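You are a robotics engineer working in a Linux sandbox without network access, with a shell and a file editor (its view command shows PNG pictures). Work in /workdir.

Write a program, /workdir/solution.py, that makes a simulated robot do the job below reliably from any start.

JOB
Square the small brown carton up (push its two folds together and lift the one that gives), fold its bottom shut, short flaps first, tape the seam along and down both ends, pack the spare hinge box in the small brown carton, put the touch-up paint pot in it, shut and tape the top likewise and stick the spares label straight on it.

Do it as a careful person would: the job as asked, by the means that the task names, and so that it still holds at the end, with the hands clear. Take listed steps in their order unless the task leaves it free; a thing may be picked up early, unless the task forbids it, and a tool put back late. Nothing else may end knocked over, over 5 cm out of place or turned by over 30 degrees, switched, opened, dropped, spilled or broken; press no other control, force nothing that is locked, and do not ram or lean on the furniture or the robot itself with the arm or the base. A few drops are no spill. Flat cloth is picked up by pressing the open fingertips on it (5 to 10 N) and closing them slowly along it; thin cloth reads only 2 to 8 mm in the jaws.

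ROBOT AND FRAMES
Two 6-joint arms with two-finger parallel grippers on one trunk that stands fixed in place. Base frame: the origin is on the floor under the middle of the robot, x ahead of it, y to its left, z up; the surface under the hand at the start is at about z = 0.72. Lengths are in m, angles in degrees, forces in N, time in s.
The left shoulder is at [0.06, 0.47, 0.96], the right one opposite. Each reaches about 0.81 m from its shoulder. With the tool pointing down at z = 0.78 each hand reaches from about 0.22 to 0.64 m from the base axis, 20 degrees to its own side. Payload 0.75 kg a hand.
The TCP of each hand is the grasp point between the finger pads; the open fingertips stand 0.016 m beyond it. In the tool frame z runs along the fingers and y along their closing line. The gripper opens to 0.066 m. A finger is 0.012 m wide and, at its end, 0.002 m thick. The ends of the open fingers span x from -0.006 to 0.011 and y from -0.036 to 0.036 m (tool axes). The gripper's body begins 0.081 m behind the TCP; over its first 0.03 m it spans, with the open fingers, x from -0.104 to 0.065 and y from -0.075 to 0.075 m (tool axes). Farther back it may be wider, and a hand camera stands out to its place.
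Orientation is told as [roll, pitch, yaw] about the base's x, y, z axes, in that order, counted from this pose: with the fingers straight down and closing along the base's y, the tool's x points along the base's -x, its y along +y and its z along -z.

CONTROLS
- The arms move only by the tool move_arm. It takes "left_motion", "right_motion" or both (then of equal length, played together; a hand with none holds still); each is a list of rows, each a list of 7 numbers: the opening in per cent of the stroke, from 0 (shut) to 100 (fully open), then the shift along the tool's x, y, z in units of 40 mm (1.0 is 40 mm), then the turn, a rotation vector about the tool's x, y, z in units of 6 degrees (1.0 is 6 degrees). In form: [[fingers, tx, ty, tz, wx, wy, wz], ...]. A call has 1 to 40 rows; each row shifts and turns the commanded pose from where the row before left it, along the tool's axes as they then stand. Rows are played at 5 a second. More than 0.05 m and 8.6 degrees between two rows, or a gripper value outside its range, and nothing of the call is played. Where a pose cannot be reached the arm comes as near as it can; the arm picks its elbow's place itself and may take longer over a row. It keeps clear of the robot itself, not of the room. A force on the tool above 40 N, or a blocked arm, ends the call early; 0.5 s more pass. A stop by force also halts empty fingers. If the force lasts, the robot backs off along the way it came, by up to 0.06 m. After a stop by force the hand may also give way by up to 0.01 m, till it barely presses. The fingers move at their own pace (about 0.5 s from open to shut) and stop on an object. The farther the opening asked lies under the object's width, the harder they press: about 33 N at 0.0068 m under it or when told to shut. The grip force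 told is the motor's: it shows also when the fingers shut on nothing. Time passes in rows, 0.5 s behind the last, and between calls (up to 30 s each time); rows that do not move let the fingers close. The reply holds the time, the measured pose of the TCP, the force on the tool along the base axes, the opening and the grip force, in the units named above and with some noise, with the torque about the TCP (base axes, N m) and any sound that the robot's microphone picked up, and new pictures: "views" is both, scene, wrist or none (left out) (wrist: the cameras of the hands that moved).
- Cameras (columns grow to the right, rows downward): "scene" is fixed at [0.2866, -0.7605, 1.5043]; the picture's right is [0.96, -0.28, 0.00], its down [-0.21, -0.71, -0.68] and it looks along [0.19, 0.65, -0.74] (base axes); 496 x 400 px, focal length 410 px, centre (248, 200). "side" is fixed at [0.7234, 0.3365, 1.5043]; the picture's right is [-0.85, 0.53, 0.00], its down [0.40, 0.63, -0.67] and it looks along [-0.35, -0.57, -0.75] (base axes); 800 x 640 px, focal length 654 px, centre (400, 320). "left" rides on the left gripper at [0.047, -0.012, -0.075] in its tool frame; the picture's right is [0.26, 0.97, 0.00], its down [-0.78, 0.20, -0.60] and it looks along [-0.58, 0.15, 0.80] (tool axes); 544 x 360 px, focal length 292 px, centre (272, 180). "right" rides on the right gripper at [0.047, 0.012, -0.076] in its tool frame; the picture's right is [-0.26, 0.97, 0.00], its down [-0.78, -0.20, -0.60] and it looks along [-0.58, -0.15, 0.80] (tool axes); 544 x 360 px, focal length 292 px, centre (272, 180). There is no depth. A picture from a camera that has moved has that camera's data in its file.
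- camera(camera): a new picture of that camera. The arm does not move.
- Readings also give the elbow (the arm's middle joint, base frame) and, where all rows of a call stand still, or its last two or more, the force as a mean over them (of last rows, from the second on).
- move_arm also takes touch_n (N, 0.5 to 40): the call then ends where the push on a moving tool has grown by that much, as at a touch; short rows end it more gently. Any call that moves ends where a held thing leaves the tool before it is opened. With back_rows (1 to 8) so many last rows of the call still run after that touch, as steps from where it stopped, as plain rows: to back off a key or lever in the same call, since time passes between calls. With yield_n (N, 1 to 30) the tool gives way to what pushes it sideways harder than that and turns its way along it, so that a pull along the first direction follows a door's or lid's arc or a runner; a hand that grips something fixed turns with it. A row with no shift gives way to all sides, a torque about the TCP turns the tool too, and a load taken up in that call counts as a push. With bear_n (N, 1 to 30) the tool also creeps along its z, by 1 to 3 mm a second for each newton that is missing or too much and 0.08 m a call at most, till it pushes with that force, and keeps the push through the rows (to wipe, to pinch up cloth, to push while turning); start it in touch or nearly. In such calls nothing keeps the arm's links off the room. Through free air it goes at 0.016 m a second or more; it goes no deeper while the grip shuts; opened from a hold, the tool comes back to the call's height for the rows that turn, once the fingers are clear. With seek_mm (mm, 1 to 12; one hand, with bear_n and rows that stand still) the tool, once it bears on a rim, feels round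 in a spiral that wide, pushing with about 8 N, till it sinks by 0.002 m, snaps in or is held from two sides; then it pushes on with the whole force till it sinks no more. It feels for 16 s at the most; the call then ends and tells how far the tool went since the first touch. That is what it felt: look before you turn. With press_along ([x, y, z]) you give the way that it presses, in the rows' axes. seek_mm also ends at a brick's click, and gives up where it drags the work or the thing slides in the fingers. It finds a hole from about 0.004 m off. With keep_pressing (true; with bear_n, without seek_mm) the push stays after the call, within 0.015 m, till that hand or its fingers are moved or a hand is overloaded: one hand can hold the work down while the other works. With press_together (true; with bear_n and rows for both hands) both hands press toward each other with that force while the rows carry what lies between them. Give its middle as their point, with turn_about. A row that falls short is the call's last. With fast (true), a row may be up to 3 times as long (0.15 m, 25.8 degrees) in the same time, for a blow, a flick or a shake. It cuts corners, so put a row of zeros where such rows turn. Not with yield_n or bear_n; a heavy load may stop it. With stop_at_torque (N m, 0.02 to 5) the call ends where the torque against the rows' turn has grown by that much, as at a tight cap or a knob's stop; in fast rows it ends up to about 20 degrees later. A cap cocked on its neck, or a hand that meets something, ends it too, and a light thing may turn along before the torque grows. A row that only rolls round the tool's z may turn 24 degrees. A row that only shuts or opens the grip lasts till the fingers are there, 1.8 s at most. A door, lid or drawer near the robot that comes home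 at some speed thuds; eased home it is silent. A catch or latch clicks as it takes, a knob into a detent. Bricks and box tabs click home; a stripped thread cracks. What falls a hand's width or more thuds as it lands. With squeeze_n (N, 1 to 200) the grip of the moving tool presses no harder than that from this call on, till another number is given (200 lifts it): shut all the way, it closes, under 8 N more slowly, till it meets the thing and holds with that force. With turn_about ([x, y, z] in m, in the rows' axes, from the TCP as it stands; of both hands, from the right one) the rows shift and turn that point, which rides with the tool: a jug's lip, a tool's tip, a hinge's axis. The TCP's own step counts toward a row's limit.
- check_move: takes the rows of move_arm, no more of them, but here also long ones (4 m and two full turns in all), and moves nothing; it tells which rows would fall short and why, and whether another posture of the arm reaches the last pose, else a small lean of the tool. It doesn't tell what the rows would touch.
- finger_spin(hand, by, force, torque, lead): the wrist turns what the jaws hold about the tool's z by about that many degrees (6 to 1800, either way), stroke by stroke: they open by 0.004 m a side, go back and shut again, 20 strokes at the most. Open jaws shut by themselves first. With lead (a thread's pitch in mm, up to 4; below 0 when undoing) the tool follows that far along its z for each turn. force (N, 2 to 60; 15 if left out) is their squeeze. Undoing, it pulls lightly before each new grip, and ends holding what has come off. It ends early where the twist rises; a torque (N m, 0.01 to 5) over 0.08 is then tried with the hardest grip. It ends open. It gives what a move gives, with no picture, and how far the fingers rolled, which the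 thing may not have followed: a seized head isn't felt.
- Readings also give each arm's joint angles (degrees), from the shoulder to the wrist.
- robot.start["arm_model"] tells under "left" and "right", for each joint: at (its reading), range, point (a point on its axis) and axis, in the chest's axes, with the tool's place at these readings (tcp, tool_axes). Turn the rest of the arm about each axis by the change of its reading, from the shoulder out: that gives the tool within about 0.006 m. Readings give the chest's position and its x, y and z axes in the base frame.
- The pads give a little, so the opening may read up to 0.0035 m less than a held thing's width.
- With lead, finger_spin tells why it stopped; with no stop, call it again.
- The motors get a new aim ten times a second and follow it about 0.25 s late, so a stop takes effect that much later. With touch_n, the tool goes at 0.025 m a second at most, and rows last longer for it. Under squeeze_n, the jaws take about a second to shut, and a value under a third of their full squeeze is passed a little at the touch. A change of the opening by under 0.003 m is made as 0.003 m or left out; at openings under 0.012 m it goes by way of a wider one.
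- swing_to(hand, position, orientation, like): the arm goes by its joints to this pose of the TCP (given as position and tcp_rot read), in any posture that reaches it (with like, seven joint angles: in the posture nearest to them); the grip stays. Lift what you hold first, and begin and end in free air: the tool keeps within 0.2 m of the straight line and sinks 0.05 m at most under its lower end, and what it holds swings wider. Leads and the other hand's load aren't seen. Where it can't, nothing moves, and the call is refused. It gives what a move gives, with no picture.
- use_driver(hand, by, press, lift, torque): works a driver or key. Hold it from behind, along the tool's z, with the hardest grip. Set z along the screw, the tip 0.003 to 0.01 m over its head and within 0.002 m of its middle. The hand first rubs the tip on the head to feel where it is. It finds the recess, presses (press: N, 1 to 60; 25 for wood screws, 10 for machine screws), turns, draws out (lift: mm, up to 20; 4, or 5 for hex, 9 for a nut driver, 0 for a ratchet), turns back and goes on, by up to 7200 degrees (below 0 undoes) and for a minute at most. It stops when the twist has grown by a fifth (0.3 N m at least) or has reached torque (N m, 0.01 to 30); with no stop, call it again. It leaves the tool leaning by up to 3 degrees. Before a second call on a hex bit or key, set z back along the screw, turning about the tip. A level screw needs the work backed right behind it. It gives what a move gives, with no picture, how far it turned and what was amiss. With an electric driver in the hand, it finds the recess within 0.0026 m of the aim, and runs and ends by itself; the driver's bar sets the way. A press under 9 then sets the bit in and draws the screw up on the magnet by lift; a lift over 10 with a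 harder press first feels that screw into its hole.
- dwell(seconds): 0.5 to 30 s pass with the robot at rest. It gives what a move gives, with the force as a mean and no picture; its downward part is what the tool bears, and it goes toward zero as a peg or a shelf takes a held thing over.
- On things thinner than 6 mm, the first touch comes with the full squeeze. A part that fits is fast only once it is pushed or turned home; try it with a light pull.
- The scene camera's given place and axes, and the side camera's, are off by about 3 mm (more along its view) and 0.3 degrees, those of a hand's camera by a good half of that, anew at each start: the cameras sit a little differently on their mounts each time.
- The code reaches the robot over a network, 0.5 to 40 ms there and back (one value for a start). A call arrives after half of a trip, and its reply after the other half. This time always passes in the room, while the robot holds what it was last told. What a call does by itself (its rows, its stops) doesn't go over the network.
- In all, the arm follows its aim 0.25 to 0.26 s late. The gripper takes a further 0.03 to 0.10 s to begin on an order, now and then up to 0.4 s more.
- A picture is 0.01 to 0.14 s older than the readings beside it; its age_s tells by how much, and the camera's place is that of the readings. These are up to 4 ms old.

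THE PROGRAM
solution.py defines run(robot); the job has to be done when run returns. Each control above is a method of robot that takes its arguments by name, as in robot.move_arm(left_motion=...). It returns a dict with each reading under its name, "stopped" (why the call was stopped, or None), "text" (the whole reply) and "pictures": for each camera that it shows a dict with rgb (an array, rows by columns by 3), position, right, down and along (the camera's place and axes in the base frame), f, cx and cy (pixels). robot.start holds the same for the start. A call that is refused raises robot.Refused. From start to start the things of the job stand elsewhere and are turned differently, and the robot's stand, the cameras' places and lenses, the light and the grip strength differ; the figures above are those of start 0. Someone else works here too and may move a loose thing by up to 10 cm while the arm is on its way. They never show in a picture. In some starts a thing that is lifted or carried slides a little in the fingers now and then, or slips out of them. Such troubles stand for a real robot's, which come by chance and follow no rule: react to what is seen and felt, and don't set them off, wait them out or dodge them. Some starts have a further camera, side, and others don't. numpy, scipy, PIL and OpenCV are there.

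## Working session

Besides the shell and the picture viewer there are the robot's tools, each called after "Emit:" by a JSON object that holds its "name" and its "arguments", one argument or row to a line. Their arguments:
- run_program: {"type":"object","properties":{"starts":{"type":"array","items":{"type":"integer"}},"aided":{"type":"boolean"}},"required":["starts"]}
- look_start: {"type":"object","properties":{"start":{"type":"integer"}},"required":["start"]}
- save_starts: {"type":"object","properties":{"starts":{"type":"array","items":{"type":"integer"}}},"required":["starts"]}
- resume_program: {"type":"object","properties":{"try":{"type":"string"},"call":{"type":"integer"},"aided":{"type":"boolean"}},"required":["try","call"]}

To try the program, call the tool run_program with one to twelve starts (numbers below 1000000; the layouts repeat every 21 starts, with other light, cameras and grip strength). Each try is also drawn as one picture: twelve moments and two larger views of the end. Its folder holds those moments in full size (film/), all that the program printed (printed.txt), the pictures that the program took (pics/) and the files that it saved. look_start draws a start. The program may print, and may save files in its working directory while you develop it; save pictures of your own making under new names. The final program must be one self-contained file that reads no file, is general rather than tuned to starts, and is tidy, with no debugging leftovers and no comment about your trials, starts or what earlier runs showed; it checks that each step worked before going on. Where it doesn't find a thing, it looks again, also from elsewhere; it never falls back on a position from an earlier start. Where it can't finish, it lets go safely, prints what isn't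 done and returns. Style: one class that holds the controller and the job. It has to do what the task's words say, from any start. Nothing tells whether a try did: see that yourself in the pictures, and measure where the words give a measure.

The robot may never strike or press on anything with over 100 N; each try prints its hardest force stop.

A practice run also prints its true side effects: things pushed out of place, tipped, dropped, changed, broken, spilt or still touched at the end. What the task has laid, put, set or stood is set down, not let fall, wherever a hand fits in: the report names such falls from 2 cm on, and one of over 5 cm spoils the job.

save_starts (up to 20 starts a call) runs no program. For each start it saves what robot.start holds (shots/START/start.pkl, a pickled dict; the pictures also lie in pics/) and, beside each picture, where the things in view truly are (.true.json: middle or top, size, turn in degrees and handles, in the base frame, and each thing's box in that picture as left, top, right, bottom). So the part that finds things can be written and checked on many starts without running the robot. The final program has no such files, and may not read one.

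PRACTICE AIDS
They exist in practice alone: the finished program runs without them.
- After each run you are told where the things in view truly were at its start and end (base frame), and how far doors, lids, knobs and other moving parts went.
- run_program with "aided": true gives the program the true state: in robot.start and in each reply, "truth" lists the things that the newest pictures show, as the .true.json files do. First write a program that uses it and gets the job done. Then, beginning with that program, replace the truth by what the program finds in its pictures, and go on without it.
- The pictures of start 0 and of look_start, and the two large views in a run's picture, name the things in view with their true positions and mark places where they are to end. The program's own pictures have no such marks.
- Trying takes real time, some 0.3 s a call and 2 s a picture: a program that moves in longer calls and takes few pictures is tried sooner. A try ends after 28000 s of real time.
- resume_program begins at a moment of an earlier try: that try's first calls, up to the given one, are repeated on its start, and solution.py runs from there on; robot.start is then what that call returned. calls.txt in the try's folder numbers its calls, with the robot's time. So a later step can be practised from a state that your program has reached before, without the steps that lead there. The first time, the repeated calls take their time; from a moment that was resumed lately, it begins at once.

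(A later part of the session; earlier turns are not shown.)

Emit:
{"name": "run_program", "arguments": {
  "starts": [0,10,5],
  "aided": true
}}

```text
start 0: the program ran to its end; ended at 525 s after 288 calls; force stops 0; side effects: none; picture: runs/072_start0/film.png
truly, at the start (base frame, m): small brown carton middle [0.407, -0.115, 0.722], turned -96.0 degrees; spare hinge box middle [0.418, -0.448, 0.741], turned 14.0 degrees; small brown carton inside top [0.363, -0.11, 0.808], turned -96.0 degrees; touch-up paint pot middle [0.558, -0.436, 0.748], turned -112.0 degrees; spares label middle [0.467, 0.099, 0.795], turned -81.0 degrees; small brown carton left bottom flap middle [0.322, -0.07, 0.729], turned to 0.0 degrees (shut 90.0, open 0.0); small brown carton front bottom flap middle [0.314, -0.105, 0.722], turned to 0.0 degrees (shut 90.0, open 0.0); small brown carton left wall middle [0.411, -0.08, 0.729], turned to 2.0 degrees (shut 90.0, open 0.0); small brown carton back wall middle [0.389, -0.284, 0.732], turned to 178.0 degrees (shut 90.0, open 0.0); small brown carton right wall middle [0.385, -0.319, 0.725], turned to 2.0 degrees (shut 90.0, open 0.0); small brown carton back bottom flap middle [0.296, -0.274, 0.732], turned to 0.0 degrees (shut 90.0, open 0.0); small brown carton right bottom flap middle [0.296, -0.309, 0.725], turned to -0.0 degrees (shut 90.0, open 0.0); label feeder middle [0.493, 0.104, 0.757], turned -81.0 degrees; small brown carton back top flap middle [0.482, -0.294, 0.732], turned to 0.0 degrees (shut 90.0, open 0.0); small brown carton left top flap middle [0.5, -0.089, 0.729], turned to 0.0 degrees (shut 90.0, open 0.0); small brown carton front top flap middle [0.501, -0.125, 0.722], turned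 to 0.0 degrees (shut 90.0, open 0.0)
truly, at the end (base frame, m): small brown carton middle [0.347, -0.172, 0.772], turned -169.0 degrees; spare hinge box middle [0.418, -0.448, 0.741], turned 14.0 degrees; small brown carton inside top [0.33, -0.087, 0.728], turned -169.0 degrees; touch-up paint pot middle [0.558, -0.436, 0.748], turned -112.0 degrees; spares label middle [0.467, 0.099, 0.795], turned -81.0 degrees; red tape gun middle [0.462, -0.594, 0.749], turned -10.0 degrees; small brown carton back top flap middle [0.306, -0.004, 0.866], turned to 0.5 degrees (shut 90.0, open 0.0); orange t-shirt middle [0.377, -0.797, 0.764], its own corners (two of the hem, then the upper outer ends) [[0.283, -0.805, 0.723], [0.387, -0.779, 0.722], [0.296, -0.926, 0.732], [0.308, -0.738, 0.721]], the middle of its top edge [0.487, -0.829, 0.725], 12% lying open; small brown carton right top flap middle [0.207, -0.112, 0.862], turned to -0.0 degrees (shut 90.0, open 0.0); small brown carton front top flap middle [0.347, -0.172, 0.866], turned to -0.2 degrees (shut 90.0, open 0.0); small brown carton back wall middle [0.306, -0.003, 0.772], turned to 92.3 degrees (shut 90.0, open 0.0); small brown carton left top flap middle [0.445, -0.063, 0.862], turned to 1.0 degrees (shut 90.0, open 0.0); carton leaflet middle [0.76, -0.253, 0.853], turned -83.0 degrees; small brown carton front bottom flap middle [0.338, -0.13, 0.722], turned to 90.4 degrees (shut 90.0, open 0.0); small brown carton right wall middle [0.207, -0.112, 0.772], turned to 87.7 degrees (shut 90.0, open 0.0); small brown carton back bottom flap middle [0.314, -0.046, 0.722], turned to 90.3 degrees (shut 90.0, open 0.0)
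truly, parts that move: small brown carton left bottom flap turns from 90 (shut) to 0 (open) degrees: 0 at the start, 0 to 170.7 on the way, 99.9 at the end; small brown carton front bottom flap turns from 90 (shut) to 0 (open) degrees: 0 at the start, -3.5 to 90.6 on the way, 90.4 at the end; small brown carton left wall turns from 90 (shut) to 0 (open) degrees: 2 at the start, 2 to 135 on the way, 87.7 at the end; small brown carton back wall turns from 90 (shut) to 0 (open) degrees: 178 at the start, 45 to 178 on the way, 92.3 at the end; small brown carton right wall turns from 90 (shut) to 0 (open) degrees: 2 at the start, 2 to 135 on the way, 87.7 at the end; small brown carton back bottom flap turns from 90 (shut) to 0 (open) degrees: 0 at the start, -5.9 to 90.6 on the way, 90.3 at the end; small brown carton right bottom flap turns from 90 (shut) to 0 (open) degrees: -0 at the start, -0.4 to 158.2 on the way, 94.1 at the end; small brown carton back top flap turns from 90 (shut) to 0 (open) degrees: 0 at the start, -1.3 to 3.2 on the way, 0.5 at the end
cal 4002 [-0.3 -0.4 -0.2  1.  -0.3 -0.2] [-0.8 -0.1 -0.3  2.3 -0.2  1.5]
#38 square_up:1041 [337 -105 2] off [2 5 2] 2 
  top C[339 -98 722] -88 t0 w79 [-2 6 10] [-5 -7 9]
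#61 square_up:1041 [339 -97 1] off [2 0 -1] 14 
#84 square_up:1041 [337 -203 1] off [-2 -9 0] 91 
#95 stand_up:1130 [334 -101 0] off [-1 -1 0] 90 
#117 experiment:1660 [344 -100 -90] off [-6 -1 0] 91 [0 0 0 0]
#132 shut_flaps:1259 [338 -76 -30] off [-2 4 0] 90 [0 0 1 0]
#144 STOP fold_short_flaps:1213 stopped in row 5 (left hand): the held thing left the tool; the commanded pose is now the 
#154 shut_flaps:1264 [340 -76 -25] off [2 -1 5] 88 [-1 107 -1 107]
#172 shut_flaps:1274 [353 -62 -24] off [13 15 1] 88 [91 104 1 101]
#186 shut_flaps:1278 [352 -65 -24] off [-1 -4 0] 88 [91 104 90 101]
#197 gun in hand [-52 -17 -8] GAM 48
#200 gun in hand [-55 -16 -12] GAM 48
steep 95 [ 26.  27.  62.  30.  64. -48.]
#240 shut_and_tape:1401 [350 -62 -23] off [-2 3 0] 88 [90 104 90 100]
#256 turn_over:1424 [346 -80 -4] off [6 1 0] 88 [90 104 90 100]
#282 experiment:1661 [326 -88 12] off [-3 -2 0] 88 [0 0 0 1]
#288 TEXT pack:1456 right hand out of reach, approached as far as the arm can: row 14 (row 14: the arm can't take that pose from this postur
ERROR ['experiment:1662', 'pack:1456', 'travel:749'] RuntimeError('the right arm was stopped on its way')

start 10: the program ran to its end; ended at 994 s after 554 calls; force stops 2, the hardest at 40 N; side effects: none; picture: runs/072_start10/film.png
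truly, at the start (base frame, m): small brown carton middle [0.42, -0.015, 0.722], turned -85.0 degrees; spare hinge box middle [0.453, -0.429, 0.741], turned -104.0 degrees; small brown carton inside top [0.375, -0.019, 0.808], turned -85.0 degrees; touch-up paint pot middle [0.56, -0.414, 0.748], turned -125.0 degrees; spares label middle [0.587, 0.168, 0.795], turned -119.0 degrees; small brown carton back wall middle [0.436, -0.184, 0.732], turned to 178.0 degrees (shut 90.0, open 0.0); small brown carton back top flap middle [0.529, -0.175, 0.732], turned to 0.0 degrees (shut 90.0, open 0.0); small brown carton back bottom flap middle [0.342, -0.192, 0.732], turned to 0.0 degrees (shut 90.0, open 0.0); small brown carton left bottom flap middle [0.327, 0.012, 0.729], turned to 0.0 degrees (shut 90.0, open 0.0); small brown carton front bottom flap middle [0.326, -0.023, 0.722], turned to 0.0 degrees (shut 90.0, open 0.0); small brown carton left wall middle [0.416, 0.02, 0.729], turned to 2.0 degrees (shut 90.0, open 0.0); red tape gun middle [0.434, -0.557, 0.749], turned -1.0 degrees; small brown carton left top flap middle [0.506, 0.029, 0.729], turned to 0.0 degrees (shut 90.0, open 0.0); carton leaflet middle [0.799, -0.185, 0.853], turned -92.0 degrees; small brown carton front top flap middle [0.513, -0.006, 0.722], turned to 0.0 degrees (shut 90.0, open 0.0)
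truly, at the end (base frame, m): small brown carton middle [0.353, -0.146, 0.772], turned 148.0 degrees; spare hinge box middle [0.378, -0.108, 0.744], turned -122.0 degrees; small brown carton inside top [0.4, -0.073, 0.728], turned 148.0 degrees; touch-up paint pot middle [0.426, -0.038, 0.751], turned -158.0 degrees; spares label middle [0.418, -0.036, 0.825], turned -122.0 degrees; small brown carton front top flap middle [0.376, -0.11, 0.823], turned to 90.3 degrees (shut 90.0, open 0.0); red tape gun middle [0.435, -0.552, 0.749], turned -3.0 degrees
truly, parts that move: small brown carton back wall turns from 90 (shut) to 0 (open) degrees: 178 at the start, 45 to 178 on the way, 92.2 at the end; small brown carton back top flap turns from 90 (shut) to 0 (open) degrees: 0 at the start, -2.7 to 90.6 on the way, 90.6 at the end; small brown carton back bottom flap turns from 90 (shut) to 0 (open) degrees: 0 at the start, -2.2 to 90.7 on the way, 90 at the end; small brown carton left bottom flap turns from 90 (shut) to 0 (open) degrees: 0 at the start, -1.4 to 172 on the way, 100.7 at the end; small brown carton front bottom flap turns from 90 (shut) to 0 (open) degrees: 0 at the start, -13.6 to 90.7 on the way, 90 at the end; small brown carton left wall turns from 90 (shut) to 0 (open) degrees: 2 at the start, 2 to 135 on the way, 87.8 at the end; small brown carton left top flap turns from 90 (shut) to 0 (open) degrees: 0 at the start, -0.1 to 167.8 on the way, 98.7 at the end; small brown carton front top flap turns from 90 (shut) to 0 (open) degrees: 0 at the start, -1.3 to 90.5 on the way, 90.3 at the end
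-2.8] [ 1.4  0.1 -0.  -4.1  0.5 -4.5]
#38 square_up:1041 [335 -56 2] off [0 4 2] 2 
  top C[340 -46 723] -87 t0 w79 [-2 4 12] [-5 -8 6]
#65 square_up:1041 [338 -46 2] off [3 2 0] 14 
#88 square_up:1041 [332 -53 3] off [-6 -10 1] 91 
#110 experiment:1660 [352 -69 -90] off [-8 1 0] 89 [0 0 0 0]
#125 shut_flaps:1259 [344 -80 -18] off [4 0 12] 79 [1 -1 0 0]
#139 shut_flaps:1259 [342 -76 -31] off [2 4 -1] 79 [0 -1 0 0]
#145 STOP fold_short_flaps:1212 stopped in row 5 (left hand): the force on the tool passed its limit at 40 N (the readings
#146 STOP fold_short_flaps:1213 stopped in row 26 (left hand): the force on the tool passed its limit at 40 N (the reading
#151 STOP fold_short_flaps:1213 stopped in row 8 (right hand): the held thing left the tool; the commanded pose is now the
#161 shut_flaps:1264 [332 -103 -29] off [-9 -27 1] 88 [-3 74 0 100]
#171 STOP fold_short_flaps:1213 stopped in row 9 (right hand): the held thing left the tool; the commanded pose is now the
#181 shut_flaps:1264 [334 -99 -28] off [1 4 1] 88 [-3 113 1 113]
#199 shut_flaps:1274 [350 -86 -27] off [16 13 2] 88 [91 108 1 107]
#213 shut_flaps:1278 [350 -89 -26] off [0 -3 1] 88 [91 108 91 106]
#227 gun in hand [-46 -19 -6] GAM 41
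#230 gun in hand [-47 -18 -2] GAM 41
steep 104 [ 14.  25.  73.  54.  62. -53.]
#269 shut_and_tape:1401 [351 -82 -26] off [1 7 0] 88 [91 106 91 106]
#285 turn_over:1424 [360 -77 -4] off [5 3 0] 88 [91 106 91 106]
#310 experiment:1661 [370 -81 -3] off [10 4 1] 88 [0 0 1 0]
#337 experiment:1662 [370 -81 -3] off [0 0 0] 88 [0 0 1 0]
#366 experiment:1662 [370 -81 -3] off [0 0 0] 88 [0 0 0 0]
#381 shut_flaps:1259 [381 -86 -33] off [1 4 1] 88 [0 0 0 0]
#388 STOP fold_short_flaps:1213 stopped in row 8 (left hand): the held thing left the tool; the commanded pose is now the 
#393 STOP fold_short_flaps:1213 stopped in row 8 (right hand): the held thing left the tool; the commanded pose is now the
#403 shut_flaps:1264 [383 -91 -33] off [2 -5 0] 88 [0 103 2 99]
#420 shut_flaps:1274 [399 -80 -32] off [16 11 1] 88 [90 103 1 99]
#434 shut_flaps:1278 [399 -80 -33] off [0 -1 0] 88 [90 103 91 99]
#447 gun in hand [-44 -20 -7] GAM 39
#450 gun in hand [-44 -17 -2] GAM 39
steep 104 [ 13.  32.  78.  62.  50. -63.]
#487 shut_and_tape:1401 [398 -77 -32] off [-1 3 1] 88 [90 103 91 99]
  moved gun [1 4 -1]
#516 experiment:1663 [398 -77 -32] off [0 0 0] 88 [90 103 91 99]
  moved feeder [17 -12 0]
#552 experiment:1663 [397 -72 -32] off [-1 5 -1] 88 [90 103 91 99]
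  moved feeder [-186 -192 -3]

start 5: the program ran to its end; ended at 203 s after 123 calls; force stops 0; side effects: none; picture: runs/072_start5/film.png
truly, at the start (base frame, m): small brown carton middle [0.46, -0.055, 0.722], turned -90.0 degrees; spare hinge box middle [0.439, -0.411, 0.741], turned 108.0 degrees; small brown carton inside top [0.415, -0.055, 0.808], turned -90.0 degrees; touch-up paint pot middle [0.59, -0.41, 0.748], turned -90.0 degrees; spares label middle [0.544, 0.16, 0.795], turned -90.0 degrees; small brown carton left bottom flap middle [0.37, -0.02, 0.729], turned to 0.0 degrees (shut 90.0, open 0.0); small brown carton front bottom flap middle [0.366, -0.055, 0.722], turned to 0.0 degrees (shut 90.0, open 0.0); small brown carton left wall middle [0.46, -0.02, 0.729], turned to 2.0 degrees (shut 90.0, open 0.0); small brown carton back bottom flap middle [0.366, -0.225, 0.732], turned to 0.0 degrees (shut 90.0, open 0.0); small brown carton right bottom flap middle [0.37, -0.26, 0.725], turned to -0.0 degrees (shut 90.0, open 0.0); small brown carton back wall middle [0.46, -0.225, 0.732], turned to 178.0 degrees (shut 90.0, open 0.0); label feeder middle [0.57, 0.16, 0.757], turned -90.0 degrees; small brown carton left top flap middle [0.55, -0.02, 0.729], turned to 0.0 degrees (shut 90.0, open 0.0); small brown carton front top flap middle [0.554, -0.055, 0.722], turned to 0.0 degrees (shut 90.0, open 0.0); small brown carton back top flap middle [0.554, -0.225, 0.732], turned to 0.0 degrees (shut 90.0, open 0.0); red tape gun middle [0.471, -0.537, 0.749], turned 0.0 degrees
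truly, at the end (base frame, m): small brown carton middle [0.337, -0.116, 0.722], turned -89.0 degrees; spare hinge box middle [0.439, -0.411, 0.741], turned 108.0 degrees; small brown carton inside top [0.293, -0.116, 0.808], turned -89.0 degrees; touch-up paint pot middle [0.59, -0.41, 0.748], turned -90.0 degrees; spares label middle [0.544, 0.16, 0.795], turned -90.0 degrees; small brown carton back bottom flap middle [0.244, -0.114, 0.895], turned to 0.2 degrees (shut 90.0, open 0.0); small brown carton back wall middle [0.337, -0.112, 0.895], turned to 89.0 degrees (shut 90.0, open 0.0); small brown carton right bottom flap middle [0.249, -0.237, 0.809], turned to 0.0 degrees (shut 90.0, open 0.0); small brown carton left bottom flap middle [0.246, 0.006, 0.809], turned to 0.3 degrees (shut 90.0, open 0.0); small brown carton right wall middle [0.339, -0.236, 0.809], turned to 91.0 degrees (shut 90.0, open 0.0); small brown carton left wall middle [0.336, 0.008, 0.809], turned to 91.0 degrees (shut 90.0, open 0.0); small brown carton back top flap middle [0.431, -0.111, 0.895], turned to -0.0 degrees (shut 90.0, open 0.0); small brown carton left top flap middle [0.426, 0.009, 0.809], turned to 0.2 degrees (shut 90.0, open 0.0); small brown carton right top flap middle [0.429, -0.235, 0.809], turned to 0.0 degrees (shut 90.0, open 0.0); small brown carton front bottom flap middle [0.244, -0.117, 0.722], turned to 0.1 degrees (shut 90.0, open 0.0)
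truly, parts that move: small brown carton left bottom flap turns from 90 (shut) to 0 (open) degrees: 0 at the start, 0 to 0.4 on the way, 0.3 at the end; small brown carton front bottom flap turns from 90 (shut) to 0 (open) degrees: 0 at the start, -0.1 to 0.2 on the way, 0.1 at the end; small brown carton left wall turns from 90 (shut) to 0 (open) degrees: 2 at the start, 2 to 135 on the way, 91 at the end; small brown carton back bottom flap turns from 90 (shut) to 0 (open) degrees: 0 at the start, 0 to 0.2 on the way, 0.2 at the end; small brown carton right bottom flap turns from 90 (shut) to 0 (open) degrees: -0 at the start, -0 to -0 on the way, 0 at the end; small brown carton back wall turns from 90 (shut) to 0 (open) degrees: 178 at the start, 45 to 178 on the way, 89 at the end; small brown carton left top flap turns from 90 (shut) to 0 (open) degrees: 0 at the start, 0 to 0.3 on the way, 0.2 at the end; small brown carton front top flap turns from 90 (shut) to 0 (open) degrees: 0 at the start, 0 to 0.2 on the way, 0.2 at the end
cal 3269 [-0.9  0.1  0.3  2.3 -0.7 -0.1] [-1.2 -0.1 -0.1  4.2 -1.9  2.7]
#38 square_up:1041 [336 -47 1] off [1 3 1] 2 
#64 square_up:1041 [336 -38 0] off [0 1 -1] 2 
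#75 square_up:1041 [338 -53 0] off [3 -3 0] 2 
  top C[338 -45 722] -88 t0 w77 [-2 7 14] [-6 -9 10]
#100 square_up:1041 [340 -45 0] off [2 -1 0] 17 
#123 square_up:1041 [337 -116 1] off [-3 -14 1] 91 
ERROR ['experiment:1660', 'square_up:1042'] RuntimeError('the carton does not stay square')
```

```bash
cd /workdir && ls && wc -l src/*.py dev/*.py
```

```text
L
b.sh
dev
dry.py
dryall.sh
mk.py
old
pics
runs
shots
solution.py
src
start0
tmp
tools_montage.py
   175 src/a_geom.py
    90 src/b_cam.py
    42 src/c_body.py
   141 src/d_shapes.py
   378 src/m_ctl.py
    73 src/n_find.py
   235 src/p_square.py
   144 src/q_flaps.py
   153 src/r_tape.py
   112 src/s_pack.py
    47 dev/car.py
   113 dev/dev.py
    32 dev/flip.py
     5 dev/fold.py
    48 dev/gun.py
    43 dev/label.py
    71 dev/lf.py
    22 dev/pack.py
    26 dev/sf.py
    34 dev/sq.py
    45 dev/tape.py
    22 dev/vis0.py
     5 dev/x.py
     2 dev/x2.py
  2058 total
```

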